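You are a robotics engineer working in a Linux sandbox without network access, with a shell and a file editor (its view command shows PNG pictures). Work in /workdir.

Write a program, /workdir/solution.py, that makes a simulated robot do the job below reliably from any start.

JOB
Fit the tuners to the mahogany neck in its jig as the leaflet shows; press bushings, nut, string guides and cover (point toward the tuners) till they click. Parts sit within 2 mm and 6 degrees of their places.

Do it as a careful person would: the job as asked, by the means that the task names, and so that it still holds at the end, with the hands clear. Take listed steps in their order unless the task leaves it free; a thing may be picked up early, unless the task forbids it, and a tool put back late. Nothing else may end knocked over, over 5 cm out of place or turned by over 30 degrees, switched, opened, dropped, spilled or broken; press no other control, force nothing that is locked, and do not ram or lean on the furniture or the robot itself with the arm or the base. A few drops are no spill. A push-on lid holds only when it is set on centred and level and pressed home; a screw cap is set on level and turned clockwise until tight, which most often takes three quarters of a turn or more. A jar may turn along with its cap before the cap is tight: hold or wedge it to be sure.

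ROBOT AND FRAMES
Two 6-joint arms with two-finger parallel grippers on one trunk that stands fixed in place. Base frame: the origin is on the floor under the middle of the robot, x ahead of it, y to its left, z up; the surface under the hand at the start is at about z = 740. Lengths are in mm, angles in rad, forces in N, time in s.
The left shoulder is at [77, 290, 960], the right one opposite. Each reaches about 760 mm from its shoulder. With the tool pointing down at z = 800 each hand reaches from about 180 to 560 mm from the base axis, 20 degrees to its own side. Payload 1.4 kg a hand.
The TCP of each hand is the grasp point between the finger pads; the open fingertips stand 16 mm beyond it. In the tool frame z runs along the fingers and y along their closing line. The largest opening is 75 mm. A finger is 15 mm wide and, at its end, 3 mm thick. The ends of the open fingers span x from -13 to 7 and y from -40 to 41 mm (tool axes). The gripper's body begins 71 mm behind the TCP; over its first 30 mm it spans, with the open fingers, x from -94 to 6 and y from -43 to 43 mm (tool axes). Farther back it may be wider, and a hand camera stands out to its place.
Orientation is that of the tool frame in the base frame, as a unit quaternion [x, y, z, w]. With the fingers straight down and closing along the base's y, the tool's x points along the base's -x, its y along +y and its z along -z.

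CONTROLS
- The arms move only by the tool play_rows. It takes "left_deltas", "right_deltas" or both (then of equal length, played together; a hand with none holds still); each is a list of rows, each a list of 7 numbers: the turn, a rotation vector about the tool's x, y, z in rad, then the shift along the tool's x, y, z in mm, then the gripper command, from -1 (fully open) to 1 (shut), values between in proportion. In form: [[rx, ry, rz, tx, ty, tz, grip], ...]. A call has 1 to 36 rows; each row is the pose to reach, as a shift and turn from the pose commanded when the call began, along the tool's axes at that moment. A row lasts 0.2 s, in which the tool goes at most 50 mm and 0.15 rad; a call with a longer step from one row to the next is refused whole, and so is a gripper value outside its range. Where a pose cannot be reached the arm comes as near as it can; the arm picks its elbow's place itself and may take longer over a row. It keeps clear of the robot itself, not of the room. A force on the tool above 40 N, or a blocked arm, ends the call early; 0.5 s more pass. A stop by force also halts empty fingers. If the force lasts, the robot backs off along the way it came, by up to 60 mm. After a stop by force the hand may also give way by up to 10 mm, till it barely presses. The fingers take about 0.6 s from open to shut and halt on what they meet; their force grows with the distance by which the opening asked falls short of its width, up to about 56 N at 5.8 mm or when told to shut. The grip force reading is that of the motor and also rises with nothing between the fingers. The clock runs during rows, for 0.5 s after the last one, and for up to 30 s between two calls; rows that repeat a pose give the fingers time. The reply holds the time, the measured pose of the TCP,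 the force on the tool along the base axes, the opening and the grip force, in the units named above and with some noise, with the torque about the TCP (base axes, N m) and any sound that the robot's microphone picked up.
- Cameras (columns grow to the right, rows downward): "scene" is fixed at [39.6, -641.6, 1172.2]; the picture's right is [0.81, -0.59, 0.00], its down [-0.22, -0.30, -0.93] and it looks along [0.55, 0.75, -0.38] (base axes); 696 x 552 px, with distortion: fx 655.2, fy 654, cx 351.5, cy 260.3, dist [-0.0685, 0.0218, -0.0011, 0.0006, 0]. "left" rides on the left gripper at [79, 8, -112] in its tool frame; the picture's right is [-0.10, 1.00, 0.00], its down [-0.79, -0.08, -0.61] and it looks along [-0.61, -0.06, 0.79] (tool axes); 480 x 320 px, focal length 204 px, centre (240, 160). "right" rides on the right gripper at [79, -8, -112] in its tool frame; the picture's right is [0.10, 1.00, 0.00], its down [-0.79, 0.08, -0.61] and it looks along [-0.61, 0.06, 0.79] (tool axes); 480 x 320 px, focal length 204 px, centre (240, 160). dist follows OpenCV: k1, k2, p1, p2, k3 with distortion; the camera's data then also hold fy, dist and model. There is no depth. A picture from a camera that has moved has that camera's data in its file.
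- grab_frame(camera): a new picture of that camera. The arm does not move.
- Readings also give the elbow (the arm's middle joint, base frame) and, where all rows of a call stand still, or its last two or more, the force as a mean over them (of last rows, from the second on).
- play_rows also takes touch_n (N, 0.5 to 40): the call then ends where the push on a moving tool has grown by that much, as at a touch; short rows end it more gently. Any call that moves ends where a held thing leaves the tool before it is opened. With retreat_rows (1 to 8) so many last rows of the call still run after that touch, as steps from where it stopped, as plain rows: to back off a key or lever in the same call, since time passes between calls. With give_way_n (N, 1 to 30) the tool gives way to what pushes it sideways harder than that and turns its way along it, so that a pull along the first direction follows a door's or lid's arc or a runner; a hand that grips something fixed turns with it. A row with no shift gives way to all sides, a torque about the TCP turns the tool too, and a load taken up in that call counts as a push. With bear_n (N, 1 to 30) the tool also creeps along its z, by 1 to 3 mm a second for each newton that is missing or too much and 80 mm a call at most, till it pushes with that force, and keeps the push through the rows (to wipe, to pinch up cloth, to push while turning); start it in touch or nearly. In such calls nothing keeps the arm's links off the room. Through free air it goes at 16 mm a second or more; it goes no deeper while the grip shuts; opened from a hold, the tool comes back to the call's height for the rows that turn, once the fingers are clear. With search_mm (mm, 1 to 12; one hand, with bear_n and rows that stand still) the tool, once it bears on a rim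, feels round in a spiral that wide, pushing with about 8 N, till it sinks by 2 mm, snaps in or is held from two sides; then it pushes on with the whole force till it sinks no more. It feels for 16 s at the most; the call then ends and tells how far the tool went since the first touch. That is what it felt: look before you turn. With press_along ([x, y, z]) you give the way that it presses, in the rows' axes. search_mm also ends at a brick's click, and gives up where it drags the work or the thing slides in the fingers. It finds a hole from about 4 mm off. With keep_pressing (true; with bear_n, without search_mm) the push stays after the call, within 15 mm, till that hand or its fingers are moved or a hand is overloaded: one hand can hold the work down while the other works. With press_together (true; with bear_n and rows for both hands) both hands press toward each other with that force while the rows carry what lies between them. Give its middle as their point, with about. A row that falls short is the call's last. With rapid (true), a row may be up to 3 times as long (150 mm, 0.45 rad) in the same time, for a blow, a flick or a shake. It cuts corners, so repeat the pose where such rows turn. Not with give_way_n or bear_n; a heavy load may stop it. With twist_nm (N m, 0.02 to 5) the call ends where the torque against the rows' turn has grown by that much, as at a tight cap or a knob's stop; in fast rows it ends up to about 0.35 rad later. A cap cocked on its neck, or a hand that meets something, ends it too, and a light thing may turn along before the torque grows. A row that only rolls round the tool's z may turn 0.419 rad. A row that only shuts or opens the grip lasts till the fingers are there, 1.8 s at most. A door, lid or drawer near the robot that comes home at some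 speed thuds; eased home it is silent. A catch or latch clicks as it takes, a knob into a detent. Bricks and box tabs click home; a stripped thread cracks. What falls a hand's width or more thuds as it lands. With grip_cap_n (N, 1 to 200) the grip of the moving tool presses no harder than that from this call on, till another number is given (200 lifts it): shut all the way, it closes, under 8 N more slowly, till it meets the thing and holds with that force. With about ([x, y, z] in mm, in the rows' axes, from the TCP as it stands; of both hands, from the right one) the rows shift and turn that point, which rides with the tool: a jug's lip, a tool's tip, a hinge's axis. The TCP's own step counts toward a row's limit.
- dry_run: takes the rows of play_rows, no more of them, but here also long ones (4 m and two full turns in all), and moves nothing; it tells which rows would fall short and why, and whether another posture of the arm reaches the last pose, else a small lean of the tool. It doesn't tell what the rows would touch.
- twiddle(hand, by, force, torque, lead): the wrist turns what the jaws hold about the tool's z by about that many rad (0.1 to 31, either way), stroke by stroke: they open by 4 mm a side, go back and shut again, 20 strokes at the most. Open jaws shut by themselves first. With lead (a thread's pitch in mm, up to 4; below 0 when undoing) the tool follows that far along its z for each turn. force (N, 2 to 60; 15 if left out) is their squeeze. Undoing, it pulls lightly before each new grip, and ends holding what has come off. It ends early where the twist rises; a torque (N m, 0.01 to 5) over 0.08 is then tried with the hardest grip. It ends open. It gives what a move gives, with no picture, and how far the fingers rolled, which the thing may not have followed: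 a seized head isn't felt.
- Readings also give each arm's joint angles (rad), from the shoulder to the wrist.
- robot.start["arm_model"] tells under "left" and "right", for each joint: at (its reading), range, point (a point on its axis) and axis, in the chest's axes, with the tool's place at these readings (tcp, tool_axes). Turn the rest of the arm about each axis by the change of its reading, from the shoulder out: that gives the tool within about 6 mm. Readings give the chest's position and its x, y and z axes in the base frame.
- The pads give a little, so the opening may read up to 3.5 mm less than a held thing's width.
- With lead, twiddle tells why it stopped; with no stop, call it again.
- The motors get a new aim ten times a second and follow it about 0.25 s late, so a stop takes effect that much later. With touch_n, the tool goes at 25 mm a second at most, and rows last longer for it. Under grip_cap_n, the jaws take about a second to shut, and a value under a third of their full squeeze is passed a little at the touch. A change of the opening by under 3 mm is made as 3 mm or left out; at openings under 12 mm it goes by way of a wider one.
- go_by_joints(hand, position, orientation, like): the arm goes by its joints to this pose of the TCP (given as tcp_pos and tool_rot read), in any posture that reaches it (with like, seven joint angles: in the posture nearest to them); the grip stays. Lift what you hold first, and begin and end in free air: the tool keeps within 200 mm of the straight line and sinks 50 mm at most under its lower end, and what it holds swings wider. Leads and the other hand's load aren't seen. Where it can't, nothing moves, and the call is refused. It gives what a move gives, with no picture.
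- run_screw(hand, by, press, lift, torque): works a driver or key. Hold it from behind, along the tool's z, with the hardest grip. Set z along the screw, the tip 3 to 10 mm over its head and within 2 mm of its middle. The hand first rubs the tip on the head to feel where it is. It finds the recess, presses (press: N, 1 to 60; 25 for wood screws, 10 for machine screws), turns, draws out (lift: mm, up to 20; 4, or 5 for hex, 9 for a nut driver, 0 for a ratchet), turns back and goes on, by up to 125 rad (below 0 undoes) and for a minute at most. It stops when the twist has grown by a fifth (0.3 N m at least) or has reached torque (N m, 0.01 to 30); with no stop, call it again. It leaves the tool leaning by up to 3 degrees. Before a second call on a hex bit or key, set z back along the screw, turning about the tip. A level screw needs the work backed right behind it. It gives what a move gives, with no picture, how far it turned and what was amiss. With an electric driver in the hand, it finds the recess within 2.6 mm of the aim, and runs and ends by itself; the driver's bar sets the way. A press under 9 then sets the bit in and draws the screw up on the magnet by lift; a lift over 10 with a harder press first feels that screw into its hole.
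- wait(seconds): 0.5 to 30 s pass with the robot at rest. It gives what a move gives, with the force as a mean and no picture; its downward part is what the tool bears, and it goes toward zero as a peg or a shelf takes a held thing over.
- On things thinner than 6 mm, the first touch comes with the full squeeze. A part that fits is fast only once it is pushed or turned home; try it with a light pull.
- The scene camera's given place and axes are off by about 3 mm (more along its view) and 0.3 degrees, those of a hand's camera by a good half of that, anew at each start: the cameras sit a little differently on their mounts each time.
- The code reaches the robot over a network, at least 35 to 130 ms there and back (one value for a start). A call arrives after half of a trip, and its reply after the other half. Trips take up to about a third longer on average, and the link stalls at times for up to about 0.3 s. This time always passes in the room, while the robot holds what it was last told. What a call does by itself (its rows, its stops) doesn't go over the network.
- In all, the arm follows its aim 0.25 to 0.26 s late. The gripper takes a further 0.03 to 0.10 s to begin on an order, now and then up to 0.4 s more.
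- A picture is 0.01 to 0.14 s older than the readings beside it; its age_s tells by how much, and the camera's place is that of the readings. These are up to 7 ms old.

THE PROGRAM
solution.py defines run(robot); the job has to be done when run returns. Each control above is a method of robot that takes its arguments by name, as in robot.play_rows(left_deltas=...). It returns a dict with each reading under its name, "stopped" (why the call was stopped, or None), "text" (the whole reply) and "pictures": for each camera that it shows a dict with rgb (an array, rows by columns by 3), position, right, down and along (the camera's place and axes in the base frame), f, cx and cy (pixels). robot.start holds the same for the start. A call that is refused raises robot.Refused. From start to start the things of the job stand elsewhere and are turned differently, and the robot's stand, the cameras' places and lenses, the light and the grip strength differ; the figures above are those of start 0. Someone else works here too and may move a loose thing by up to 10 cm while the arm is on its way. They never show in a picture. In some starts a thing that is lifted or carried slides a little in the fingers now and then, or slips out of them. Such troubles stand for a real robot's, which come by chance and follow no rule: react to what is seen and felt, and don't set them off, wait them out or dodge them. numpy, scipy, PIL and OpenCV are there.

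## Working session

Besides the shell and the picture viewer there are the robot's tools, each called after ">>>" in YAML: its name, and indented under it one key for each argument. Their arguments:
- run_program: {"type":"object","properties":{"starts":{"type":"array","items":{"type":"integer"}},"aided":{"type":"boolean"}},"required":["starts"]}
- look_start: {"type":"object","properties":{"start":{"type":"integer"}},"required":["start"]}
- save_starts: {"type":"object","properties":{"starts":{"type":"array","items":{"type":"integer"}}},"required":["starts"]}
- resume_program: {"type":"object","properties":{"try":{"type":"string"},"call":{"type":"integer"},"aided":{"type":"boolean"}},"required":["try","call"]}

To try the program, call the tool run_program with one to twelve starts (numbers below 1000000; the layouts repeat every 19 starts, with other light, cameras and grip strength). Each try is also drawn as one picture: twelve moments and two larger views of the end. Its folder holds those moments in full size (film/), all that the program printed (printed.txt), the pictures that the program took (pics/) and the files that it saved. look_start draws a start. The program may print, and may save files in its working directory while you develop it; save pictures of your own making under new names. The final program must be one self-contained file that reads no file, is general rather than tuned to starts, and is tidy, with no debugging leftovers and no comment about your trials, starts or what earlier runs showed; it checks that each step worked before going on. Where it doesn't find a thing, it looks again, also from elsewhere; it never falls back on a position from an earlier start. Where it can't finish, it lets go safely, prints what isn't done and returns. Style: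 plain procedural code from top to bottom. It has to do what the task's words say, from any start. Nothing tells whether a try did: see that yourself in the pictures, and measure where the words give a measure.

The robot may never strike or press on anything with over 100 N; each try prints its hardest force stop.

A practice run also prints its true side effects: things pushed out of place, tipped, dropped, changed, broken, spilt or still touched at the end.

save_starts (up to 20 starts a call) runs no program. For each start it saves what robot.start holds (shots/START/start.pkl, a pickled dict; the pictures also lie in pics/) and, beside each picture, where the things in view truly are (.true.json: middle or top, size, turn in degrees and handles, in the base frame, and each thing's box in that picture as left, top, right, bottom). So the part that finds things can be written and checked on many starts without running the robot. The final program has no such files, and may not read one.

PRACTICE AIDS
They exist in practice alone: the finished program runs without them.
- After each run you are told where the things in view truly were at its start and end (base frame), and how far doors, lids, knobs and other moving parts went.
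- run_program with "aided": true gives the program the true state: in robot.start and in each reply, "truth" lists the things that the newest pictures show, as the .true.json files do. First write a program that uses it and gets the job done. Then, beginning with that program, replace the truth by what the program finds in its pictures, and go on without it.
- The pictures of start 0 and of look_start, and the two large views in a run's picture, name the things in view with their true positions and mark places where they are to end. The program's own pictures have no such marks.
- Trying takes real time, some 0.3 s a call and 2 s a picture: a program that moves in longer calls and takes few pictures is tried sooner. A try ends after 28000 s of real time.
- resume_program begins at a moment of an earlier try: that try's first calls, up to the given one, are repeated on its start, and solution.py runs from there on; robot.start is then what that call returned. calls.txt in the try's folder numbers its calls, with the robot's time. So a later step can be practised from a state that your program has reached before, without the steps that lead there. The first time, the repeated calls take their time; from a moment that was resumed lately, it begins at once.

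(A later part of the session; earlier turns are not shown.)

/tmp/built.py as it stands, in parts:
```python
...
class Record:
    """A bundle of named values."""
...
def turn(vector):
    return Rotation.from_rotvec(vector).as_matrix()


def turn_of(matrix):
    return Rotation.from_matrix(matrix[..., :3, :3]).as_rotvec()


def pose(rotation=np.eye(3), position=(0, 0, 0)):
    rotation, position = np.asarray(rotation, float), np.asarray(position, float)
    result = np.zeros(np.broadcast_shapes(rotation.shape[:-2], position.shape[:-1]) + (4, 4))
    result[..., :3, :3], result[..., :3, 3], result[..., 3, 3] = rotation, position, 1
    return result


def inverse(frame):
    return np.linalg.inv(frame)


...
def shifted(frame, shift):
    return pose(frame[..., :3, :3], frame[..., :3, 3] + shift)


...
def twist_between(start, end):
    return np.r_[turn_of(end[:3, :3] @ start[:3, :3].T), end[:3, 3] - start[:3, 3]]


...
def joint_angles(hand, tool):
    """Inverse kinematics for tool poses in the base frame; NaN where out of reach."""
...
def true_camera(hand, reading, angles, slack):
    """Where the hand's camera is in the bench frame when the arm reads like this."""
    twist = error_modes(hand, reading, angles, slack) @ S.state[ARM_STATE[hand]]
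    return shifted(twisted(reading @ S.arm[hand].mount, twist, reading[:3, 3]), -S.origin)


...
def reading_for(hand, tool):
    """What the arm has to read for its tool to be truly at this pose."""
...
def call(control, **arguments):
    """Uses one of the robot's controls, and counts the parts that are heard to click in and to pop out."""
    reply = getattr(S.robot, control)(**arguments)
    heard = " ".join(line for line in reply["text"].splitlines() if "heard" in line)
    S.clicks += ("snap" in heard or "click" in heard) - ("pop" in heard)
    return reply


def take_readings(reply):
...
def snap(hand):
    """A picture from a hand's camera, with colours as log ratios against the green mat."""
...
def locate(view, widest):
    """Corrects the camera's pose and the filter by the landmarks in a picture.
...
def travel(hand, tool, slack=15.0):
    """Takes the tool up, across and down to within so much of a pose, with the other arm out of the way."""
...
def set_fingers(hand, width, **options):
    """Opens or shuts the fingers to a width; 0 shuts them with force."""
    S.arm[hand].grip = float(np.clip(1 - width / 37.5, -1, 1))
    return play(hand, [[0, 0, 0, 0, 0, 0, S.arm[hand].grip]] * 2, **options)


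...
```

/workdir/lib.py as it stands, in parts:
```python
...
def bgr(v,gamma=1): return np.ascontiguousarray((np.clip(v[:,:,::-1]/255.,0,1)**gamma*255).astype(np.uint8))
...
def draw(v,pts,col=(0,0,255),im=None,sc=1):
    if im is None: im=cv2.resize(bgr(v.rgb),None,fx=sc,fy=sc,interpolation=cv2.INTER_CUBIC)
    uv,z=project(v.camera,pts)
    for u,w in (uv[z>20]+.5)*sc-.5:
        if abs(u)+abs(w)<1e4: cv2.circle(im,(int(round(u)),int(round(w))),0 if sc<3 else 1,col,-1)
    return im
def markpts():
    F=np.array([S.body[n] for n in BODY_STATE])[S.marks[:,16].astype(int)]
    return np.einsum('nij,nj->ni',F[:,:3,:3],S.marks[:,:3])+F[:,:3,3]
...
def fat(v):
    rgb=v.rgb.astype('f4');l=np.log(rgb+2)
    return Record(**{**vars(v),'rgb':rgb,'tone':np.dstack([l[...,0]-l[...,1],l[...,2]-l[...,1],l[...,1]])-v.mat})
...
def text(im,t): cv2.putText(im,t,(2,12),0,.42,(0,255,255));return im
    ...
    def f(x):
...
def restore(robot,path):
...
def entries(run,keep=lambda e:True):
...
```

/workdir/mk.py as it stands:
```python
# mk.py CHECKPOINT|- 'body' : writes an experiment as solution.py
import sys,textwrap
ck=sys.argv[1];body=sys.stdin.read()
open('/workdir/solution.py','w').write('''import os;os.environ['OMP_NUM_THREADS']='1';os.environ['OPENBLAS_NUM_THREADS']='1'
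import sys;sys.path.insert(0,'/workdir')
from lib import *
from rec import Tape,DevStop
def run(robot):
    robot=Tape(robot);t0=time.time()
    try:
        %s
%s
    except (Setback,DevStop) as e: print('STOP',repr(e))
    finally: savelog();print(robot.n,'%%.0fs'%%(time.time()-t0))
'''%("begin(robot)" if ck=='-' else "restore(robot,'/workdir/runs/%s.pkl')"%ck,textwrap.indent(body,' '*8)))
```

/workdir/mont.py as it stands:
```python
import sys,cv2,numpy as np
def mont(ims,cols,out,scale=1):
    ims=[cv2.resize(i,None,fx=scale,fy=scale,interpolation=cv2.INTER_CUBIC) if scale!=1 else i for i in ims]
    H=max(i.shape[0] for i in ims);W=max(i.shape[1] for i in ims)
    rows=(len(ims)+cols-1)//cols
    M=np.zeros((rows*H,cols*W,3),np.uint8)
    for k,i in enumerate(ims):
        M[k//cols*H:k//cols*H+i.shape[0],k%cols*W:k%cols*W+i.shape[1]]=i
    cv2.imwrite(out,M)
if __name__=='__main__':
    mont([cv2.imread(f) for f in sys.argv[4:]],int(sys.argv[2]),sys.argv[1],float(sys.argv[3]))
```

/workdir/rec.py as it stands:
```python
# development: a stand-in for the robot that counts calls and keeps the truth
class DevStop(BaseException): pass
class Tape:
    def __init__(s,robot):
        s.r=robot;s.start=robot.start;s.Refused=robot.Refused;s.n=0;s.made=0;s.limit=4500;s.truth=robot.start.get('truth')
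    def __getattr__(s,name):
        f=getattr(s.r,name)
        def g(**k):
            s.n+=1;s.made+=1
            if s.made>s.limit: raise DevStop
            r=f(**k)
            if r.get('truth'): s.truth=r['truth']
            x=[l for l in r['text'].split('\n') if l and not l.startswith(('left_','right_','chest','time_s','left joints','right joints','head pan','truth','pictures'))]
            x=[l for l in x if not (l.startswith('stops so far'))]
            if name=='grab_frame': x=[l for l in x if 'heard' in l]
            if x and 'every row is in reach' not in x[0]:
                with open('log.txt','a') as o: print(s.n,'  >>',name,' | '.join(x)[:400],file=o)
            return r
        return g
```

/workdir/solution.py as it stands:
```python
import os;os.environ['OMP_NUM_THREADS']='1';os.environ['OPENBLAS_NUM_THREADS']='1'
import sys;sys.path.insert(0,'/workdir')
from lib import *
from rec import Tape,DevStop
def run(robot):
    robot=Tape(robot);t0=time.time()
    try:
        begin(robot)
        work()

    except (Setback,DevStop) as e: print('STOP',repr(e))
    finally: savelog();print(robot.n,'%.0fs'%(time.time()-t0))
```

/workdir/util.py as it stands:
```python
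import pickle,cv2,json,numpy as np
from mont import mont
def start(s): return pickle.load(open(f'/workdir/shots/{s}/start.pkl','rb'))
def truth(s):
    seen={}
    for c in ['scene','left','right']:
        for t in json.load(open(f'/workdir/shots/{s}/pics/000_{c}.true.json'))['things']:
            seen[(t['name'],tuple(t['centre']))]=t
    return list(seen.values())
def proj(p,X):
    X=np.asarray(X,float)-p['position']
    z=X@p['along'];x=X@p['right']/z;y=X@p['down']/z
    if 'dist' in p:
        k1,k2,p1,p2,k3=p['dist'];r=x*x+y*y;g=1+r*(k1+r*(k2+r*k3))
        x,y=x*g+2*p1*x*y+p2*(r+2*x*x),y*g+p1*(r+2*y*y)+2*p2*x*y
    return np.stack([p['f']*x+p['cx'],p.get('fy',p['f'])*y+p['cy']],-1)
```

View /workdir/v/a.png

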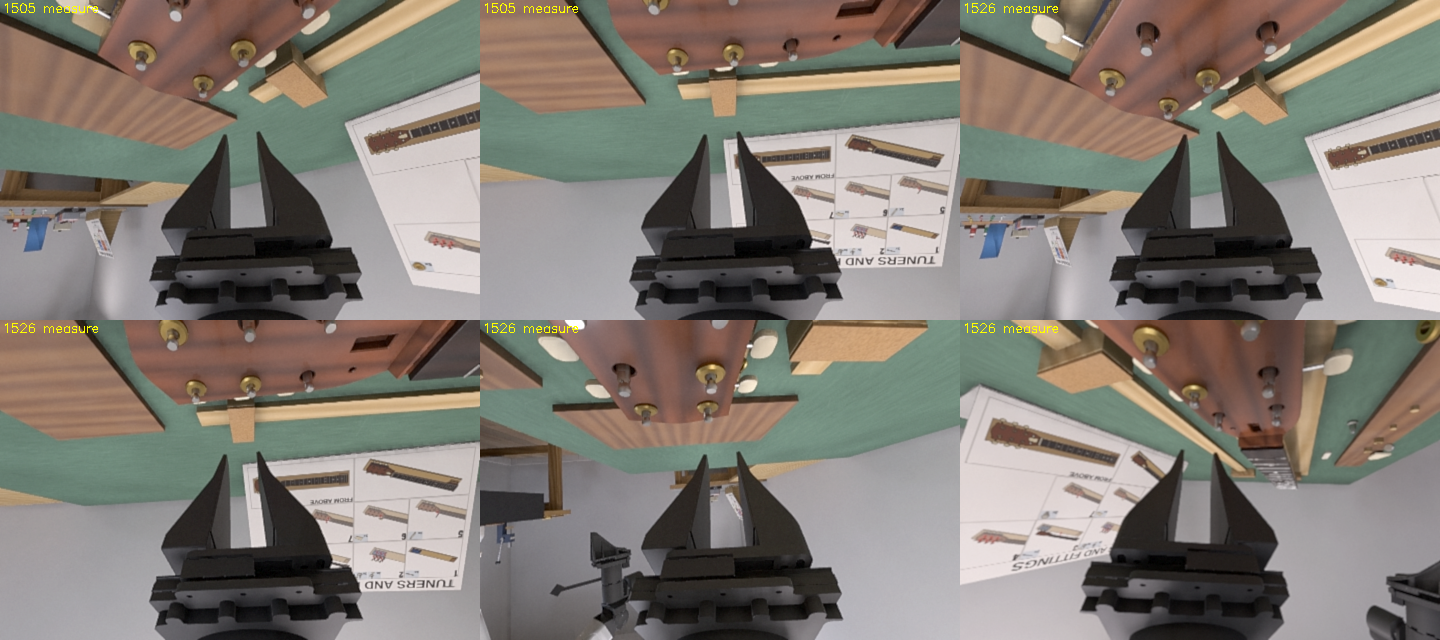

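```bash
cd /workdir && sed -n 75,203p src/c_bench.py | grep -v '^$'; grep -n "def snap" -A32 src/b_views.py | cut -d- -f2- | grep -v '^$'; grep "def close_views" -A16 src_bak_060/h_handle.py
```

```text
def disturb(name, spread, pivot=(0, 0, 0), riders=()):
    """Allows that a body, with those that ride on it, may have been turned about a point of it, and shifted, by so much."""
    modes, centre = np.zeros((STATE_SIZE, 6)), (S.body[name] @ np.r_[pivot, 1])[:3]
    for each in (name, *riders):
        modes[BODY_STATE[each]] = np.eye(6)
        modes[BODY_STATE[each]][3:, :3] = np.cross(centre - S.body[each][:3, 3], np.eye(3)).T
    S.spread += modes * np.square(spread) @ modes.T
def match_marks(view, camera, points, tangents, marks, reach):
    """Seeks each landmark across its edge; gives its error in pixels and whether it was found."""
    pixels, normals, _, _ = edge_geometry(camera, points, tangents)
    steps = np.arange(-np.ceil(reach.max()) - 3, np.ceil(reach.max()) + 3.1, 0.5)
    line = pixels[:, None] + normals[:, None] * steps[:, None]
    channel = np.sum(sample(view.rgb, line) * marks[:, None, 6:9], -1)
    tone = np.roll(sample(view.tone, line), 3, 1)
    fall = np.roll(channel, 2, 1) - np.roll(channel, -2, 1)
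    good = np.all((tone > marks[:, None, 9:12]) & (tone < marks[:, None, 12:15]), -1) & (fall > 10)
    inner, outer = np.roll(channel, 3, 1), np.roll(channel, -4, 1)
    good &= (inner - outer > 0.2 * np.maximum(abs(inner), abs(outer))) & (abs(steps) <= reach[:, None])
    good &= sample(view.mask, line, cv2.INTER_NEAREST) == 0
    error, merit = best_peaks(fall, good * fall * np.exp(-(steps / reach[:, None]) ** 2), steps)
    return error, merit > 0
def locate(view, widest):
    """Corrects the camera's pose and the filter by the landmarks in a picture.
    The landmarks that are surest come first; as they pin the pose down, the others come in reach.
    """
    arm, names = S.arm[view.hand], list(BODY_STATE)
    modes = np.zeros((30, STATE_SIZE))
    modes[:6, ARM_STATE[view.hand]] = error_modes(view.hand, arm.reading, arm.angles, arm.slack)
    modes[6:, 68:] = np.eye(24)
    prior = inverse(modes @ S.spread @ modes.T + 1e-12 * np.eye(30))
    start = true_camera(view.hand, arm.reading, arm.angles, arm.slack)
    hub = (start @ inverse(arm.mount))[:3, 3]
    twists, normal, marks = np.zeros(30), prior, S.marks
    owner = marks[:, 16].astype(int)
    for stage in range(8):
        camera = twisted(start, twists[:6], hub)
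        frames = np.array([twisted(S.body[name], twists[6 + 6 * k:12 + 6 * k]) for k, name in enumerate(names)])[owner]
        points = np.einsum("nij,nj->ni", frames[:, :3, :3], marks[:, :3]) + frames[:, :3, 3]
        tangents = np.einsum("nij,nj->ni", frames[:, :3, :3], marks[:, 3:6])
        pixels, _, gain, depth = edge_geometry(camera, points, tangents)
        slopes = np.zeros((len(marks), 30))
        slopes[:, :6] = -np.c_[np.cross(points - hub, gain), gain]
        for k in range(4):
            slopes[:, 6 + 6 * k:12 + 6 * k] = np.c_[np.cross(points - frames[:, :3, 3], gain), gain] * (owner == k)[:, None]
        doubt = np.sqrt(np.sum(slopes @ inverse(normal) * slopes, 1))
        seen = (depth > 30) & (depth < 480) & np.all((pixels > 3) & (pixels < (476, 316)), 1) & (doubt < widest)
        outward = np.cross(tangents, Z)
        seen &= (np.sum(gain * outward, 1) > 0.25) & (sample(view.mask, pixels, cv2.INTER_NEAREST) == 0)
        seen &= (marks[:, 15] == 0) | (np.sum(outward * (points - camera[:3, 3]), 1) > 0)
        if seen.sum() < 8:
            return view
        reach = np.maximum(3 * doubt[seen], max(5 - stage / 2, 2))
        error, found = match_marks(view, camera, points[seen], tangents[seen], marks[seen], reach)
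        slopes, error, scale = slopes[seen][found], error[found], np.maximum(reach[found] / 6, 0.3)
        step = np.zeros(30)
        for _ in range(4):
            weight = (0.02 if stage < 4 else 0.15) / (scale**2 + (error - slopes @ step) ** 2)
            normal = prior + slopes.T * weight @ slopes
            step = np.linalg.solve(normal, slopes.T @ (weight * error) - prior @ twists)
        twists += step
        if stage >= 4 and reach.max() < 4 and abs(slopes @ step).max(initial=0) < 0.3:
            break
    matched = owner[seen][found][abs(error - slopes @ step) < 0.7]
    view.matches, view.neck_matches = len(matched), np.sum(matched == names.index("neck"))
    if view.matches < 25:
        return view
    spreading = S.spread @ modes.T @ prior
    S.state += spreading @ twists
    S.spread -= spreading @ (inverse(prior) - inverse(normal)) @ spreading.T
    S.spread = (S.spread + S.spread.T) / 2
    for name in names:
        S.body[name], S.state[BODY_STATE[name]] = twisted(S.body[name], S.state[BODY_STATE[name]]), 0
    view.camera = true_camera(view.hand, arm.reading, arm.angles, arm.slack)
    return view
def look(hand, widest=9.0):
    """Takes a picture and places it by the landmarks whose doubt is less than so many pixels."""
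    return locate(snap(hand), widest)
def nest_in(view):
    """The middle of the blue nest in the bench frame as this view has it, or None."""
    blue = ((view.tone[..., 1] > 0.35) & (view.tone[..., 2] > -1.1) & (view.tone[..., 0] < 0.05)).astype(np.uint8)
    count, labels, stats, _ = cv2.connectedComponentsWithStats(cv2.morphologyEx(blue, cv2.MORPH_OPEN, np.ones((3, 3))))
    if count < 2 or stats[1:, 4].max() < 150:
        return None
    points = on_level(view.camera, np.argwhere(labels == 1 + stats[1:, 4].argmax())[:, ::-1], 762)
    return np.percentile(points, [2, 98], axis=0).mean(0) * [1, 1, 0]
def anchor(view):
    """Ties this arm's errors to the nest, which the view has to show whole."""
    arm, middle = S.arm[view.hand], nest_in(view)
    if middle is None:
        raise Setback("the nest isn't in view")
    modes = np.zeros((6, STATE_SIZE))
    modes[:, ARM_STATE[view.hand]] = error_modes(view.hand, arm.reading, arm.angles, arm.slack)
    lever = middle + 762 * Z - (view.camera @ inverse(arm.mount))[:3, 3]
    sight = middle + 762 * Z - view.camera[:3, 3]
    slopes = (np.eye(3) - np.outer(sight / sight[2], Z))[:2] @ np.c_[np.cross(np.eye(3), lever).T, np.eye(3)] @ modes
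    gain = S.spread @ slopes.T @ inverse(slopes @ S.spread @ slopes.T + 9 * np.eye(2))
    S.state -= gain @ middle[:2]
    S.spread -= gain @ slopes @ S.spread
    return locate(view, 9.0)
def centre_origin():
    """Moves the bench's place in the base frame by what the errors of both arms' feet have in common."""
    common = S.state[FEET].mean(0)
    S.origin, S.state[FEET] = S.origin - np.r_[common, 0], S.state[FEET] - common
def expect_bench():
    """What is known of the bench before the first look: its layout, but not quite its place."""
    S.marks = bench_marks()
    expect_body("strip", pose(position=(-129.5, 187.5, 0)), [1e-5, 1e-5, 0.02, 7, 7, 0.01])
    expect_body("board", pose(position=(0, -187, 0)), [1e-5, 1e-5, 0.05, 8, 8, 0.01])
    expect_body("neck", pose(position=(132, 0, 0)), [1e-5] * 6)
    expect_body("jig", np.eye(4), [1e-5] * 6)
    for both in FEET.T:
        S.spread[np.ix_(both, both)] += 20.0**2
93:def snap(hand):
    """A picture from a hand's camera, with colours as log ratios against the green mat."""
    arm, picture = S.arm[hand], call("grab_frame", camera=hand)["pictures"][hand]
    given = pose(turn(turn_of(np.c_[picture["right"], picture["down"], picture["along"]])), picture["position"])
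    arm.pictures += 1
    arm.mount = twisted(arm.mount, twist_between(arm.mount, inverse(arm.reading) @ given) / arm.pictures)
    arm.reading = given @ inverse(arm.mount)
    rgb = picture["rgb"].astype(np.float32)
    logs = np.log(rgb + 2)
    tone = np.dstack([logs[..., 0] - logs[..., 1], logs[..., 2] - logs[..., 1], logs[..., 1]])
    green = (tone[..., 0] < -0.17) & (tone[..., 1] < 0.0) & (rgb[..., 1] > 35)
    if green.sum() > 2500 or arm.mat is None:
        arm.mat = np.median(tone[green] if green.any() else tone.reshape(-1, 3), 0)
    camera = true_camera(hand, arm.reading, arm.angles, arm.slack)
    return Record(hand=hand, rgb=rgb, tone=tone - arm.mat, mat=arm.mat, mask=robot_mask(hand, camera), camera=camera,
                  matches=0, neck_matches=0)
def fit_fingers(hand, shots):
    """Finds the tool's pose in the camera's frame from the fingers' outline at several openings."""
    arm, steps = S.arm[hand], np.arange(-8, 8.1, 0.5)
    points, tangents = np.concatenate([
        [np.linspace(start, end, count + 2)[1:-1], np.tile(unit(end - start), (count, 1))]
        for start, end, count in zip(FINGER_OUTLINE, FINGER_OUTLINE[1:], (8, 8, 1, 3, 7, 5))], 1)
    prior, twist = np.diag(1 / np.array([0.002] * 3 + [1.6] * 3) ** 2), np.zeros(6)
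    for reach in (6, 4, 2.5, 1.5, 1.5):
        camera, normal, pull, count = twisted(arm.mount, twist), prior.copy(), -prior @ twist, 0
        for view, width in shots:
            for side in (1, -1):
                edge = (points + Y * width / 2) * [1, side, 1]
                pixels, normals, gain, _ = edge_geometry(camera, edge, tangents * [side, 1, side])
                profile = sample(view.rgb.mean(2), pixels[:, None] + normals[:, None] * steps[:, None], cv2.INTER_CUBIC)
                rise = np.roll(profile, -1, 1) - np.roll(profile, 1, 1)
def close_views(spot, radius, count=2, hands=HANDS):
    """Looks at a spot from near by, each time from another side."""
    choices = np.array([(yaw, pitch, distance) for yaw in np.arange(0, 360, 20) * DEG
                        for pitch in np.array([-10, 8, 22, 34]) * DEG for distance in (115, 135, 160, 190, 230) if distance > 3.5 * radius])
    rotations = np.array([pointing_down(yaw, pitch) for yaw, pitch, _ in choices])
    sights = rotations @ [-np.sin(0.24), 0, np.cos(0.24)]
    line = spot - sights[:, None] * np.arange(12, 90, 3.0)[:, None]
    over_shelf = spot + S.origin + sights * (SHELF[2] - spot[2]) / sights[:, 2:]
    blocked = 4 * np.any(ground_at(line) > line[..., 2] - 3, 1) + 12 * np.all(abs(over_shelf[:, :2]) < SHELF[:2] + radius / 2, 1)
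    tools, costs = {}, {}
    for hand in hands:
        tools[hand] = pose(rotations, spot - sights * choices[:, 2:] - rotations @ S.arm[hand].mount[:3, 3])
        costs[hand] = (0.4 * reach_cost(hand, tools[hand]) + body_cost(tools[hand], S.arm[hand].width, 10) + choices[:, 2] / 50 + blocked
                       + 2 * abs(choices[:, 1] - 0.4) + clash_cost(shifted(tools[hand], -14 * Z), S.arm[hand].width)
                       + 3 * np.exp(-landmarks_in(tools[hand] @ S.arm[hand].mount) / 10))
    views = []
    for _ in range(count + 3):
```

```bash
cd /workdir && grep -n "def robot_mask" -A24 src/b_views.py | cut -d- -f2- | grep -v '^$'; grep -n "^SHELF" src/*.py; cat > t41.py <<'E'
from lib import *
restore(Record(start=None),'runs/064_start11/ck_1456.pkl');del S.robot.n
ims=[]
for e in entries('064_start11',lambda e:e['what']=='measure' and 1500<e['call']<1530):
    S.body=e['body']
    for v in e['views']:
        im=bgr(v.rgb);im[v.mask>0]=im[v.mask>0]//2+np.array([0,0,120],np.uint8);draw(v,markpts(),(255,255,0),im);ims.append(text(im,'%d %s m%d'%(e['call'],v.hand,v.matches)))
        print(v.hand,v.camera[:3,3],v.camera[:3,2],v.mat)
mont(ims,3,'v/a.png')
E
python t41.py
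```

```text
78:def robot_mask(hand, camera):
    """Where the picture shows the gripper or the shelf on the robot's trunk."""
    arm, mask = S.arm[hand], np.zeros(PICTURE, np.uint8)
    fill(mask, silhouette(camera, SHELF * [(1, 1, 1), (1, -1, 1), (-1, -1, 1), (-1, 1, 1)] - S.origin), 1)
    corners = np.array([[[x, y, z] for x in (low, high) for y in (0, thick)] for z, low, high, thick in FINGER_SECTIONS])
    for side in (1, -1):
        pixels = project(inverse(arm.tool_in_camera), (corners + Y * arm.width / 2) * [1, side, 1])[0]
        for k in range(len(pixels) - 1):
            fill(mask, pixels[k:k + 2].reshape(-1, 2), 1)
    cv2.fillPoly(mask, [GRIPPER_BODY], 1)
    mask = cv2.dilate(mask, cv2.getStructuringElement(cv2.MORPH_ELLIPSE, (5, 5)))
    mask[[0, -1]] = mask[:, [0, -1]] = 1
    return mask
def snap(hand):
    """A picture from a hand's camera, with colours as log ratios against the green mat."""
    arm, picture = S.arm[hand], call("grab_frame", camera=hand)["pictures"][hand]
    given = pose(turn(turn_of(np.c_[picture["right"], picture["down"], picture["along"]])), picture["position"])
    arm.pictures += 1
    arm.mount = twisted(arm.mount, twist_between(arm.mount, inverse(arm.reading) @ given) / arm.pictures)
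    arm.reading = given @ inverse(arm.mount)
    rgb = picture["rgb"].astype(np.float32)
    logs = np.log(rgb + 2)
    tone = np.dstack([logs[..., 0] - logs[..., 1], logs[..., 2] - logs[..., 1], logs[..., 1]])
src/b_views.py:14:SHELF = np.array([166.0, 460, 842])  # the front left corner of a shelf on the trunk, in the base frame
left [-55.73  67.1  875.39] [ 0.68 -0.66 -0.31] [-0.24 -0.14  4.74]
left [-97.35  -0.79 893.26] [ 0.95 -0.06 -0.32] [-0.24 -0.14  4.76]
left [-57.36  66.92 873.85] [ 0.69 -0.66 -0.32] [-0.24 -0.13  4.81]
left [-98.32  -0.79 892.32] [ 0.95 -0.06 -0.31] [-0.24 -0.14  4.74]
left [  6.28 100.32 844.41] [ 0.1  -0.99 -0.1 ] [-0.24 -0.13  4.8 ]
right [-35.6  -98.55 851.97] [ 0.44  0.89 -0.11] [-0.23 -0.14  4.65]
```

View /workdir/v/a.png

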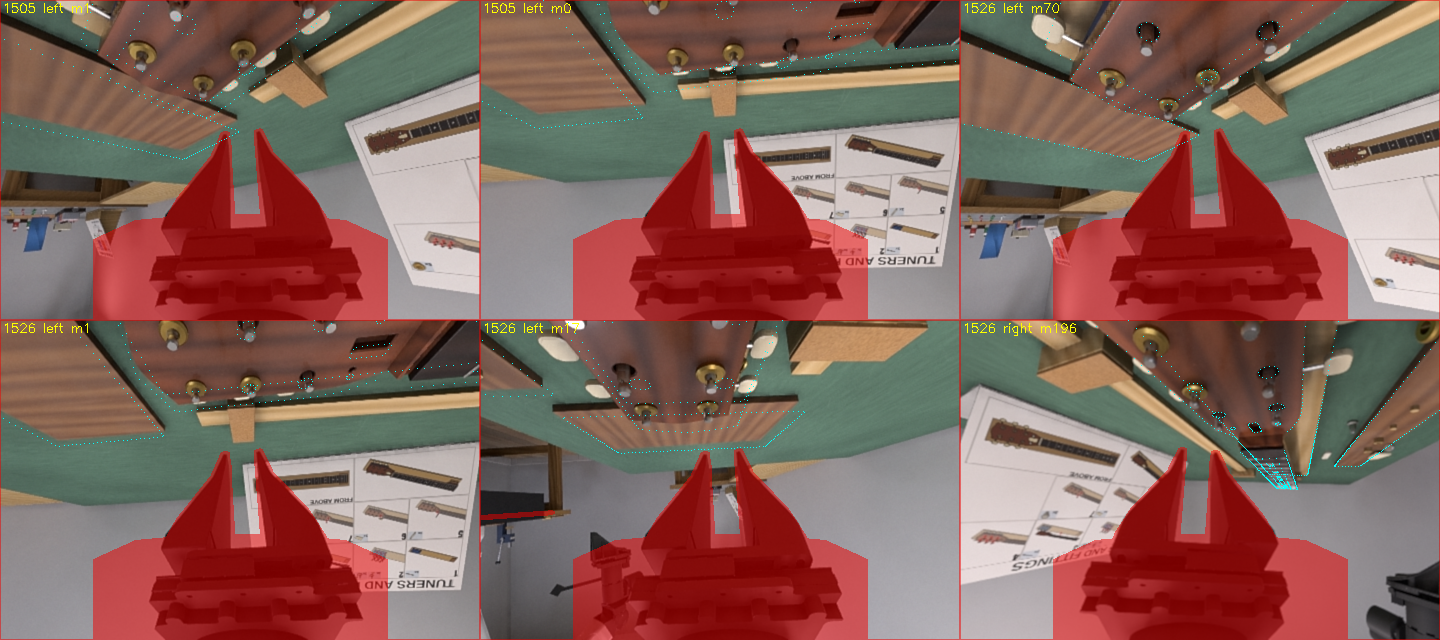

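```bash
cd /workdir && sed -n 128,231p src/a_base.py | grep -v '^$'; for r in 064_start11 064_start12 064_start2; do echo $r;  python - <<E
from lib import *
print(' '.join('%d%s:%s%d'%(e['call'],e['what'][0],v.hand[0],v.matches) for e in entries('$r',lambda e:e['call']<1560) for v in e.get('views',[e['view']] if 'view' in e else []) if v.matches<45))
E
done
```

```text
# The readings differ from the truth by joint offsets, sag, backlash, the camera's mount, the arm's
# foot and a remainder that changes with posture. A Kalman filter holds these for both arms, along
# with the errors in the poses of the bodies whose edges serve as landmarks.
REMAINDER = np.array([0.002] * 3 + [0.45] * 3)
ARM_MEAN = np.r_[np.zeros(6), [0.0007, 0.001, 0.009, 0.017], [-0.0026] + [-0.0007] * 5, np.zeros(6),
                 [0, -0.012, 0, 0, 0, 0], np.zeros(6)]
ARM_SPREAD = np.r_[[0.012] * 3 + [0.04] * 3, [0.001, 0.001, 0.006, 0.01], [0.001] * 6,
                   [0.004] * 3 + [2.0] * 3, [0.008] * 3 + [6.0] * 3, REMAINDER]
ARM_STATE = {"left": slice(0, 34), "right": slice(34, 68)}
BODY_STATE = {"strip": slice(68, 74), "board": slice(74, 80), "neck": slice(80, 86), "jig": slice(86, 92)}
FEET = np.array([[25, 26], [59, 60]])  # where the state holds each arm's shift along x and y
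STATE_SIZE = 92
def error_modes(hand, reading, angles, slack):
    """How each of the arm's errors turns and shifts the tool, as twists about the read TCP."""
    axes, points, _ = joint_axes(hand, angles)
    rotation, centre = reading[:3, :3], reading[:3, 3]
    joints = np.c_[axes, np.cross(axes, centre - points)].T
    wrist = centre + rotation @ WRIST
    places = np.array([(points[1] + points[2]) / 2, (points[2] + points[3]) / 2, (points[3] + wrist) / 2,
                       wrist + 20 * rotation[:, 2], centre + rotation @ [-35, 0, -90]])
    weights = -9.81e-3 * np.outer([1.2, 1.0, 0.45, 0.4, 0.7], Z)
    torques = [np.cross(places[k - 1:] - points[k], weights[k - 1:]).sum(0) @ axes[k] for k in range(1, 5)]
    foot = np.eye(6)
    foot[3:, :3] = np.cross(np.eye(3), centre - points[0]).T
    return np.c_[joints, joints[:, 1:5] * torques, joints * slack, np.kron(np.eye(2), rotation), foot, np.eye(6)]
def true_camera(hand, reading, angles, slack):
    """Where the hand's camera is in the bench frame when the arm reads like this."""
    twist = error_modes(hand, reading, angles, slack) @ S.state[ARM_STATE[hand]]
    return shifted(twisted(reading @ S.arm[hand].mount, twist, reading[:3, 3]), -S.origin)
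def tool_pose(hand):
    arm = S.arm[hand]
    return true_camera(hand, arm.reading, arm.angles, arm.slack) @ arm.tool_in_camera
def reading_for(hand, tool):
    """What the arm has to read for its tool to be truly at this pose."""
    arm, reading = S.arm[hand], shifted(tool, S.origin)
    for _ in range(3):
        angles = joint_angles(hand, reading)
        angles = np.where(np.isnan(angles), arm.angles, angles)
        slack = np.clip(arm.slack + (angles - arm.angles) / 0.003, -1, 1)
        reading = reading @ inverse(true_camera(hand, reading, angles, slack) @ arm.tool_in_camera) @ tool
    return reading
def loosen(hand, amount):
    """Forgets this share of the remainder in the arm's error."""
    part = slice(ARM_STATE[hand].stop - 6, ARM_STATE[hand].stop)
    keep = np.sqrt(max(1 - amount, 0))
    S.state[part] *= keep
    S.spread[part] *= keep
    S.spread[:, part] *= keep
    S.spread[part, part] += np.diag(amount * REMAINDER**2)
def call(control, **arguments):
    """Uses one of the robot's controls, and counts the parts that are heard to click in and to pop out."""
    reply = getattr(S.robot, control)(**arguments)
    heard = " ".join(line for line in reply["text"].splitlines() if "heard" in line)
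    S.clicks += ("snap" in heard or "click" in heard) - ("pop" in heard)
    return reply
def take_readings(reply):
    for hand, arm in S.arm.items():
        angles = np.array(reply[hand + "_joint angles"])[JOINTS]
        change = angles - arm.angles
        arm.slack = np.clip(arm.slack + np.where(abs(change) > 0.0015, change, 0) / 0.003, -1, 1)
        if abs(change).max() > 0.0015:
            loosen(hand, 1 - 0.93 * np.exp(-length(change) / 0.3))
        arm.angles = angles
        arm.reading = pose(Rotation.from_quat(reply[hand + "_tool_rot"]).as_matrix(), reply[hand + "_tcp_pos"])
        arm.width = reply[hand + "_grip_width"]
        arm.force = np.array(reply[hand + "_ft_force"])
def forget():
    """Starts the filter afresh."""
    S.state, S.body = np.r_[ARM_MEAN, ARM_MEAN, np.zeros(24)], {}
    S.spread = np.diag(np.r_[ARM_SPREAD, ARM_SPREAD, np.ones(24)] ** 2)
def begin(robot):
    S.robot, S.arm, S.active, S.origin = robot, {}, None, np.array([440.0, -70, 0])
    S.done, S.clicks, S.missed_at, S.searches, S.setbacks = 0, 0, None, 0, 0
    S.shapes, S.neck_known = part_shapes(), False
    S.grips = part_grips()
    forget()
    for hand in HANDS:
        side = SIDE[hand]
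        along, right = np.array([-0.609, -0.061 * side, 0.791]), np.array([-0.0998 * side, 0.995, 0])
        mount = pose(turn(turn_of(np.c_[right, np.cross(along, right), along])), [79, 8 * side, -112])
        S.arm[hand] = Record(model=robot.start["arm_model"][hand], mount=mount, tool_in_camera=inverse(mount),
                             angles=np.array(robot.start[hand + "_joint angles"])[JOINTS], slack=np.zeros(6),
                             load=0.0, grip=-1.0, held=None, mat=None, pictures=0, refused=[])
    take_readings(robot.start)
    for hand in HANDS:
        relax(hand)
064_start11
101b:r23 272b:r10 1186m:l0 1505m:l1 1505m:l0 1526m:l1 1526m:l17 1547m:l0 1547m:l1 1556i:l0
064_start12
279i:r1 406r:r0 576b:r26 648i:r1 669r:r23 679i:r3 699r:r28 699r:r0 716b:r40 805i:r0 825r:r30 825r:r1 835i:r1 856r:r29 866i:r0 887r:r30 887r:r0 897i:r1 919r:r31 929i:r2 949r:r27 949r:r0 959i:r2 979r:r31 979r:r0 989i:r0 1009r:r28 1009r:r0 1020i:r0 1040r:r29 1050i:r1 1070r:r32 1070r:r0 1080i:r0 1102r:r26 1112i:r3 1134r:r28 1144i:r1 1165r:r30 1165r:r1 1176i:r2 1196r:r28 1196r:r0 1207i:r1 1229r:r30 1240i:r0 1260r:r23 1260r:r1 1270i:r0 1291r:r21 1301i:r1 1321r:r32 1321r:r0 1331i:r1 1351r:r26 1351r:r1 1361i:r1 1383r:r31 1393i:r1 1399b:r15 1552n:l42
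064_start2
86s:l41 268i:r31 306i:r27 768i:r38 801i:r39 894b:r21 982b:l26 1113i:r42 1435i:l21 1558h:r43
```

```bash
cd /workdir && cat > t41.py <<'E'
from lib import *
import json
def load(run,ck):
    restore(Record(start=None),f'runs/{run}/ck_{ck}.pkl');del S.robot.n
def set_from(v):
    # puts the arm in the state in which this view was taken
    arm=S.arm[v.hand];tool=v.camera@arm.tool_in_camera;arm.reading=reading_for(v.hand,tool);arm.angles=joint_angles(v.hand,arm.reading);arm.reading=reading_for(v.hand,tool)
if __name__=='__main__':
  run='064_start11'
  for ck in sorted(int(f.split('_')[-1][:-4]) for f in glob.glob(f'runs/{run}/ck_*.pkl')):
    load(run,ck);x=S.state[ARM_STATE['left']];sd=np.sqrt(np.diag(S.spread))[ARM_STATE['left']]
    print(ck,'off',x[:6]/DEG,'sag',x[6:10]/DEG,'bl',x[10:16]/DEG,'mnt',x[16:19]/DEG,x[19:22],'foot',x[22:25]/DEG,x[25:28])
  print(sd[:6]/DEG,sd[6:10]/DEG)
  for e in entries(run,lambda e:e['what']=='measure' and e['call'] in(1186,1505,1526)):
    for v in e['views']:
        if v.hand!='left' or v.matches>25: continue
        best=None
        for a in np.arange(-4,4.1,1.3):
          for b in np.arange(-4,4.1,1.3):
            load(run,1456) if best is None and a==-4 and b==-4 else None
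            if a==-4 and b==-4: st,sp,bd=S.state.copy(),S.spread.copy(),dict(S.body)
            S.state,S.spread,S.body=st.copy(),sp.copy(),dict(e['body']);set_from(v)
            k=ARM_STATE['left'].stop-6;r=v.camera[:3,:3]@[a*DEG,b*DEG,0];hub=(v.camera@inverse(S.arm['left'].mount))[:3,3]
            S.state[k:k+6]+=np.r_[r,np.cross(r,hub-v.camera[:3,3])];S.spread[k:k+6,k:k+6]+=np.diag([.006]*3+[2]*3)**2
            w=locate(fat(v),12)
            if best is None or w.matches>best[0]: best=(w.matches,w.camera,a,b)
        T=v.camera@S.arm['left'].tool_in_camera;d=twist_between(T,best[1]@S.arm['left'].tool_in_camera)
        print(e['call'],best[0],best[2:],d[:3]/DEG,d[3:],'angles',S.arm['left'].angles)
E
python t41.py
```

```text
83 off [-0.32  0.44 -0.12 -3.59 -1.22 -1.34] sag [0.05 0.05 0.22 0.91] bl [-0.12 -0.06 -0.07 -0.02 -0.03 -0.05] mnt [-0.09 -0.08  0.04] [ 0.38 -2.77 -1.67] foot [ 0.01 -1.32  0.14] [-4.07  4.51  0.83]
198 off [-0.3   0.42 -0.11 -3.57 -1.2  -1.3 ] sag [0.05 0.05 0.23 0.88] bl [-0.12 -0.06 -0.07 -0.03 -0.03 -0.05] mnt [-0.09 -0.13  0.04] [ 0.21 -2.67 -1.53] foot [ 0.01 -1.28  0.13] [-3.76  3.93  1.17]
252 off [-0.23  0.86 -0.26 -3.7  -1.09 -1.21] sag [0.03 0.01 0.31 0.92] bl [-0.13 -0.05 -0.05 -0.03 -0.04 -0.05] mnt [0.06 0.03 0.04] [ 1.6  -2.78 -1.99] foot [ 0.03 -1.2   0.1 ] [-3.69  4.19  1.61]
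507 off [-0.13  0.83 -0.08 -3.91 -0.99 -1.13] sag [0.02 0.03 0.32 1.22] bl [-0.13 -0.05 -0.03 -0.03 -0.04 -0.04] mnt [0.1  0.01 0.03] [ 1.17 -1.65 -1.99] foot [ 0.01 -1.26  0.06] [-3.59  4.26  1.55]
581 off [-0.13  0.84 -0.05 -3.91 -0.99 -1.13] sag [0.02 0.03 0.31 1.26] bl [-0.14 -0.05 -0.04 -0.04 -0.04 -0.04] mnt [ 0.11 -0.01  0.03] [ 1.14 -1.72 -2.07] foot [ 0.01 -1.26  0.06] [-3.58  4.21  1.53]
735 off [-0.13  0.84 -0.04 -3.91 -0.97 -1.12] sag [0.02 0.03 0.3  1.31] bl [-0.14 -0.05 -0.04 -0.05 -0.04 -0.04] mnt [ 0.12 -0.01  0.03] [ 1.13 -1.75 -2.02] foot [ 0.01 -1.26  0.06] [-3.58  4.05  1.61]
842 off [-0.12  0.84 -0.03 -3.92 -0.97 -1.12] sag [0.02 0.03 0.3  1.3 ] bl [-0.14 -0.05 -0.04 -0.05 -0.04 -0.04] mnt [ 0.12 -0.01  0.03] [ 1.13 -1.74 -2.02] foot [ 0.01 -1.25  0.06] [-3.62  3.88  1.67]
851 off [-0.13  0.84 -0.   -3.91 -0.95 -1.12] sag [0.02 0.02 0.32 1.27] bl [-0.14 -0.05 -0.04 -0.04 -0.04 -0.05] mnt [ 0.13 -0.    0.03] [ 1.17 -1.79 -1.95] foot [ 0.   -1.26  0.06] [-3.62  3.89  1.66]
1027 off [-0.08  0.43 -0.03 -3.81 -0.98 -1.06] sag [0.04 0.04 0.32 1.07] bl [-0.14 -0.05 -0.03 -0.05 -0.04 -0.05] mnt [0.08 0.03 0.03] [ 1.7  -1.45 -1.67] foot [ 0.05 -1.2   0.04] [-3.44  3.96  1.16]
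1313 off [-0.08  0.55  0.09 -3.95 -0.94 -1.06] sag [0.04 0.02 0.3  1.14] bl [-0.14 -0.05 -0.04 -0.06 -0.04 -0.05] mnt [0.09 0.01 0.02] [ 1.7  -1.5  -1.64] foot [ 0.03 -1.2   0.03] [-3.45  3.94  2.34]
1456 off [-0.08  0.61  0.27 -4.18 -0.93 -1.06] sag [0.04 0.01 0.37 0.78] bl [-0.14 -0.05 -0.03 -0.04 -0.04 -0.05] mnt [0.11 0.06 0.02] [ 2.04 -1.62 -1.45] foot [ 0.04 -1.2   0.04] [-3.36  3.91  3.41]
[0.38 0.24 0.17 0.15 0.04 0.23] [0.01 0.03 0.06 0.16]
1186 33 (np.float64(-4.0), np.float64(3.799999999999999)) [-4.4  -0.85  3.37] [ 9.21 -0.79 11.9 ] angles [ 0.47  1.28  0.5   0.83  0.96 -0.72]
1505 74 (np.float64(-2.7), np.float64(-0.10000000000000053)) [-1.2  -1.7   0.03] [ 4.64 -5.56  7.58] angles [ 0.48  1.16  0.71  0.74  1.45 -0.16]
1505 76 (np.float64(-2.7), np.float64(-0.10000000000000053)) [-0.68 -2.43 -0.39] [ 3.37 -3.79 10.44] angles [0.53 1.14 0.67 0.87 1.87 0.48]
1526 95 (np.float64(-0.10000000000000053), np.float64(-0.10000000000000053)) [-0.42 -0.39 -0.13] [ 1.97 -1.11  4.37] angles [0.53 1.12 0.72 0.83 1.87 0.48]
1526 61 (np.float64(-1.4000000000000004), np.float64(-0.10000000000000053)) [-1.15 -1.15  0.01] [ 4.82 -1.47  6.79] angles [ 0.4   1.17  0.76  0.75  0.92 -0.79]
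```

```bash
cd /workdir && cat > t42.py <<'E'
from t41 import *
load('064_start11',1456);out=[]
for e in entries('064_start11',lambda e:e['what']=='measure' and e['call'] in(1186,1505,1526)):
    for v in e['views']:
        if v.hand=='left': out.append(v.camera@S.arm['left'].tool_in_camera)
pickle.dump(out,open('t42.pkl','wb'));print(np.array(out)[:,:3,3])
E
python t42.py; python mk.py 064_start11/ck_83 <<'E'
T=pickle.load(open('/workdir/t42.pkl','rb'));arm=S.arm['left'];set_fingers('left',18)
for tool in T:
    tool=shifted(tool,10*Z)
    travel('left',tool,np.inf);r0=arm.reading;keep=S.state.copy(),S.spread.copy(),dict(S.body)
    for k in range(3):
        S.state,S.spread,S.body=keep[0].copy(),keep[1].copy(),dict(keep[2])
        v=snap('left');c0=v.camera;q=ARM_STATE['left'].stop-6;S.spread[q:q+6,q:q+6]+=np.diag([.01]*3+[2]*3)**2
        locate(v,14);d=twist_between(c0@arm.tool_in_camera,v.camera@arm.tool_in_camera);m=twist_between(r0,arm.reading)
        print(k,'q3 %.2f'%arm.angles[2],v.matches,d[:3]/DEG,d[3:],'read moved',m[:3]/DEG,m[3:])
        take_readings(call('wait',seconds=1.0))
    S.state,S.spread,S.body=keep
E
```

```text
[[ 25.34 -77.36 838.42]
 [ 39.51 -21.88 827.35]
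 [ 32.39  -6.6  843.95]
 [ 37.86 -21.44 824.64]
 [ 31.91  -6.92 844.36]
 [ 22.81 -36.18 824.71]]
```

>>> resume_program:
  try: "runs/064_start11"
  call: 83
  aided: true

```text
start 11: the program ran to its end; ended at 102 s after 12 calls; force stops 0; side effects: none; picture: runs/065_start11/film.png
truly, at the start (base frame, mm): mahogany neck middle [663.0, 280.0, 777.0], turned -91.0 degrees; bass side tuner middle [455.0, -77.0, 768.0], turned -142.0 degrees; bass side tuner middle [699.0, -176.0, 762.0], turned -53.0 degrees; bass side tuner middle [690.0, -73.0, 762.0], turned 129.0 degrees; treble side tuner middle [394.0, -169.0, 762.0], turned 158.0 degrees; treble side tuner middle [602.0, -187.0, 767.0], turned 72.0 degrees; treble side tuner middle [495.0, -251.0, 762.0], turned -173.0 degrees; tuner bushing middle [443.0, 77.0, 747.0], turned 66.0 degrees; tuner bushing middle [413.0, 179.0, 753.0], turned -90.0 degrees; tuner bushing middle [431.0, -17.0, 753.0], turned -40.0 degrees; tuner bushing middle [421.0, 298.0, 753.0], turned 178.0 degrees; tuner bushing middle [379.0, -5.0, 744.0], turned 31.0 degrees; tuner bushing middle [380.0, 63.0, 744.0], turned -142.0 degrees; bone nut middle [463.0, 392.0, 742.0], turned 126.0 degrees; truss rod cover middle [396.0, 352.0, 754.0], turned 79.0 degrees; string guide middle [451.0, 226.0, 748.0], turned -22.0 degrees
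truly, at the end (base frame, mm): mahogany neck middle [663.0, 280.0, 777.0], turned -91.0 degrees; bass side tuner middle [455.0, -77.0, 768.0], turned -142.0 degrees; bass side tuner middle [699.0, -176.0, 762.0], turned -53.0 degrees; bass side tuner middle [690.0, -73.0, 762.0], turned 129.0 degrees; treble side tuner middle [394.0, -169.0, 762.0], turned 158.0 degrees; treble side tuner middle [602.0, -187.0, 767.0], turned 72.0 degrees; treble side tuner middle [495.0, -251.0, 762.0], turned -173.0 degrees; tuner bushing middle [413.0, 179.0, 753.0], turned -90.0 degrees; tuner bushing middle [431.0, -17.0, 753.0], turned -40.0 degrees; tuner bushing middle [421.0, 298.0, 753.0], turned 178.0 degrees; tuner bushing middle [379.0, -5.0, 744.0], turned 31.0 degrees; bone nut middle [463.0, 392.0, 742.0], turned 126.0 degrees; truss rod cover middle [396.0, 352.0, 754.0], turned 79.0 degrees; string guide middle [451.0, 226.0, 748.0], turned -22.0 degrees; string guide middle [392.0, 307.0, 753.0], turned 127.0 degrees; tuner board middle [545.0, -155.0, 744.0], turned -90.0 degrees
0 q3 0.32 5 [0. 0. 0.] [0. 0. 0.] read moved [-0.19 -0.02 -0.03] [ 1.15  0.04 -0.79]
1 q3 0.31 18 [0. 0. 0.] [0. 0. 0.] read moved [-0.08  0.16  0.14] [ 2.41  1.22 -5.26]
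2 q3 0.31 113 [ 0.55  0.48 -0.37] [-6.23  2.7  -3.4 ] read moved [0.11 0.51 0.15] [ 1.35  1.69 -7.79]
STOP Setback('the left arm was stopped on its way')
95 12s
```

```bash
cd /workdir && tail -8 runs/065_start11/log.txt | cut -c1-330; tail -14 runs/065_start11/calls.txt; ls runs/064_start11/pics | wc -l; python - <<'E'
import json,glob
f=sorted(glob.glob('/workdir/runs/064_start11/pics/*.json'));print(f[-3:]);print(open(f[-1]).read()[:600])
E
awk '$1>=1495 && $1<=1527' runs/064_start11/calls.txt | tr '\n' ';'; awk '$1>=1495 && $1<=1527' runs/064_start11/log.txt | grep ">>" | cut -c1-200
```

```text
95   >> play_rows stopped in row 7 (left hand): the arm was blocked; the commanded pose is now the measured one
82 82.2 s play_rows
83 82.2 s grab_frame
84 88.8 s play_rows
85 89.5 s play_rows
86 92.5 s play_rows
87 94.0 s play_rows
88 94.8 s play_rows
89 94.8 s grab_frame
90 96.4 s wait
91 96.5 s grab_frame
92 98.0 s wait
93 98.1 s grab_frame
94 99.7 s wait
95 102.1 s play_rows
894
['/workdir/runs/064_start11/pics/979_right.json', '/workdir/runs/064_start11/pics/990_right.json', '/workdir/runs/064_start11/pics/996_left.json']
{"position": [404.2, 150.8, 890.5], "right": [0.435, 0.8996, 0.0377], "down": [0.3777, -0.2203, 0.8993], "along": [0.8174, -0.377, -0.4356], "f": 204.0, "cx": 240.0, "cy": 160.0, "age_s": 0.111}
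1495 1754.6 s play_rows;1496 1754.7 s dry_run;1497 1755.7 s play_rows;1498 1756.9 s play_rows;1499 1758.2 s play_rows;1500 1758.3 s grab_frame;1501 1758.4 s dry_run;1502 1759.8 s play_rows;1503 1761.8 s play_rows;1504 1762.9 s play_rows;1505 1763.0 s grab_frame;1506 1763.2 s dry_run;1507 1765.2 s play_rows;1508 1766.6 s play_rows;1509 1767.3 s play_rows;1510 1767.4 s grab_frame;1511 1767.5 s dry_run;1512 1768.8 s play_rows;1513 1770.9 s play_rows;1514 1772.0 s play_rows;1515 1772.1 s grab_frame;1516 1772.2 s dry_run;1517 1775.5 s play_rows;1518 1776.5 s play_rows;1519 1776.5 s grab_frame;1520 1777.9 s play_rows;1521 1783.1 s play_rows;1522 1783.1 s dry_run;1523 1788.5 s play_rows;1524 1789.7 s play_rows;1525 1790.8 s play_rows;1526 1790.9 s grab_frame;1527 1792.4 s play_rows;
```

```bash
cd /workdir && for n in 1500 1505 1510 1515 1519; do python -c "
import json;d=json.load(open('runs/064_start11/pics/${n}_left.json'));print(d['position'],d['age_s'])"; done; python mk.py 064_start11/ck_83 <<'E'
import json
arm=S.arm['left'];set_fingers('left',18)
for n in (1500,1505,1519,1500):
    p=json.load(open('/workdir/runs/064_start11/pics/%d_left.json'%n));R=pose(turn(turn_of(np.c_[p["right"],p["down"],p["along"]])),p["position"])@inverse(arm.mount)
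    tool=true_camera('left',R,joint_angles('left',R),np.zeros(6))@arm.tool_in_camera
    travel('left',shifted(tool,-60*X+30*Z),np.inf)
    travel('left',tool,np.inf);r0=arm.reading;keep=S.state.copy(),S.spread.copy(),dict(S.body)
    print(n,joint_angles('left',R),arm.angles,(r0-R)[:3,3])
    for k in range(3):
        S.state,S.spread,S.body=keep[0].copy(),keep[1].copy(),dict(keep[2])
        v=snap('left');c0=v.camera;q=ARM_STATE['left'].stop-6;S.spread[q:q+6,q:q+6]+=np.diag([.01]*3+[2]*3)**2
        locate(v,14);d=twist_between(c0@arm.tool_in_camera,v.camera@arm.tool_in_camera);m=twist_between(r0,arm.reading)
        print(k,'q3 %.2f'%arm.angles[2],v.matches,d[:3]/DEG,d[3:],'read moved',m[:3]/DEG,m[3:])
        take_readings(call('wait',seconds=1.0))
    S.state,S.spread,S.body=keep
E
```

```text
Traceback (most recent call last):
  File "<string>", line 2, in <module>
    import json;d=json.load(open('runs/064_start11/pics/1500_left.json'));print(d['position'],d['age_s'])
                            ~~~~^^^^^^^^^^^^^^^^^^^^^^^^^^^^^^^^^^^^^^^^
FileNotFoundError: [Errno 2] No such file or directory: 'runs/064_start11/pics/1500_left.json'
Traceback (most recent call last):
  File "<string>", line 2, in <module>
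    import json;d=json.load(open('runs/064_start11/pics/1505_left.json'));print(d['position'],d['age_s'])
                            ~~~~^^^^^^^^^^^^^^^^^^^^^^^^^^^^^^^^^^^^^^^^
FileNotFoundError: [Errno 2] No such file or directory: 'runs/064_start11/pics/1505_left.json'
Traceback (most recent call last):
  File "<string>", line 2, in <module>
    import json;d=json.load(open('runs/064_start11/pics/1510_left.json'));print(d['position'],d['age_s'])
                            ~~~~^^^^^^^^^^^^^^^^^^^^^^^^^^^^^^^^^^^^^^^^
FileNotFoundError: [Errno 2] No such file or directory: 'runs/064_start11/pics/1510_left.json'
Traceback (most recent call last):
  File "<string>", line 2, in <module>
    import json;d=json.load(open('runs/064_start11/pics/1515_left.json'));print(d['position'],d['age_s'])
                            ~~~~^^^^^^^^^^^^^^^^^^^^^^^^^^^^^^^^^^^^^^^^
FileNotFoundError: [Errno 2] No such file or directory: 'runs/064_start11/pics/1515_left.json'
Traceback (most recent call last):
  File "<string>", line 2, in <module>
    import json;d=json.load(open('runs/064_start11/pics/1519_left.json'));print(d['position'],d['age_s'])
                            ~~~~^^^^^^^^^^^^^^^^^^^^^^^^^^^^^^^^^^^^^^^^
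FileNotFoundError: [Errno 2] No such file or directory: 'runs/064_start11/pics/1519_left.json'
```

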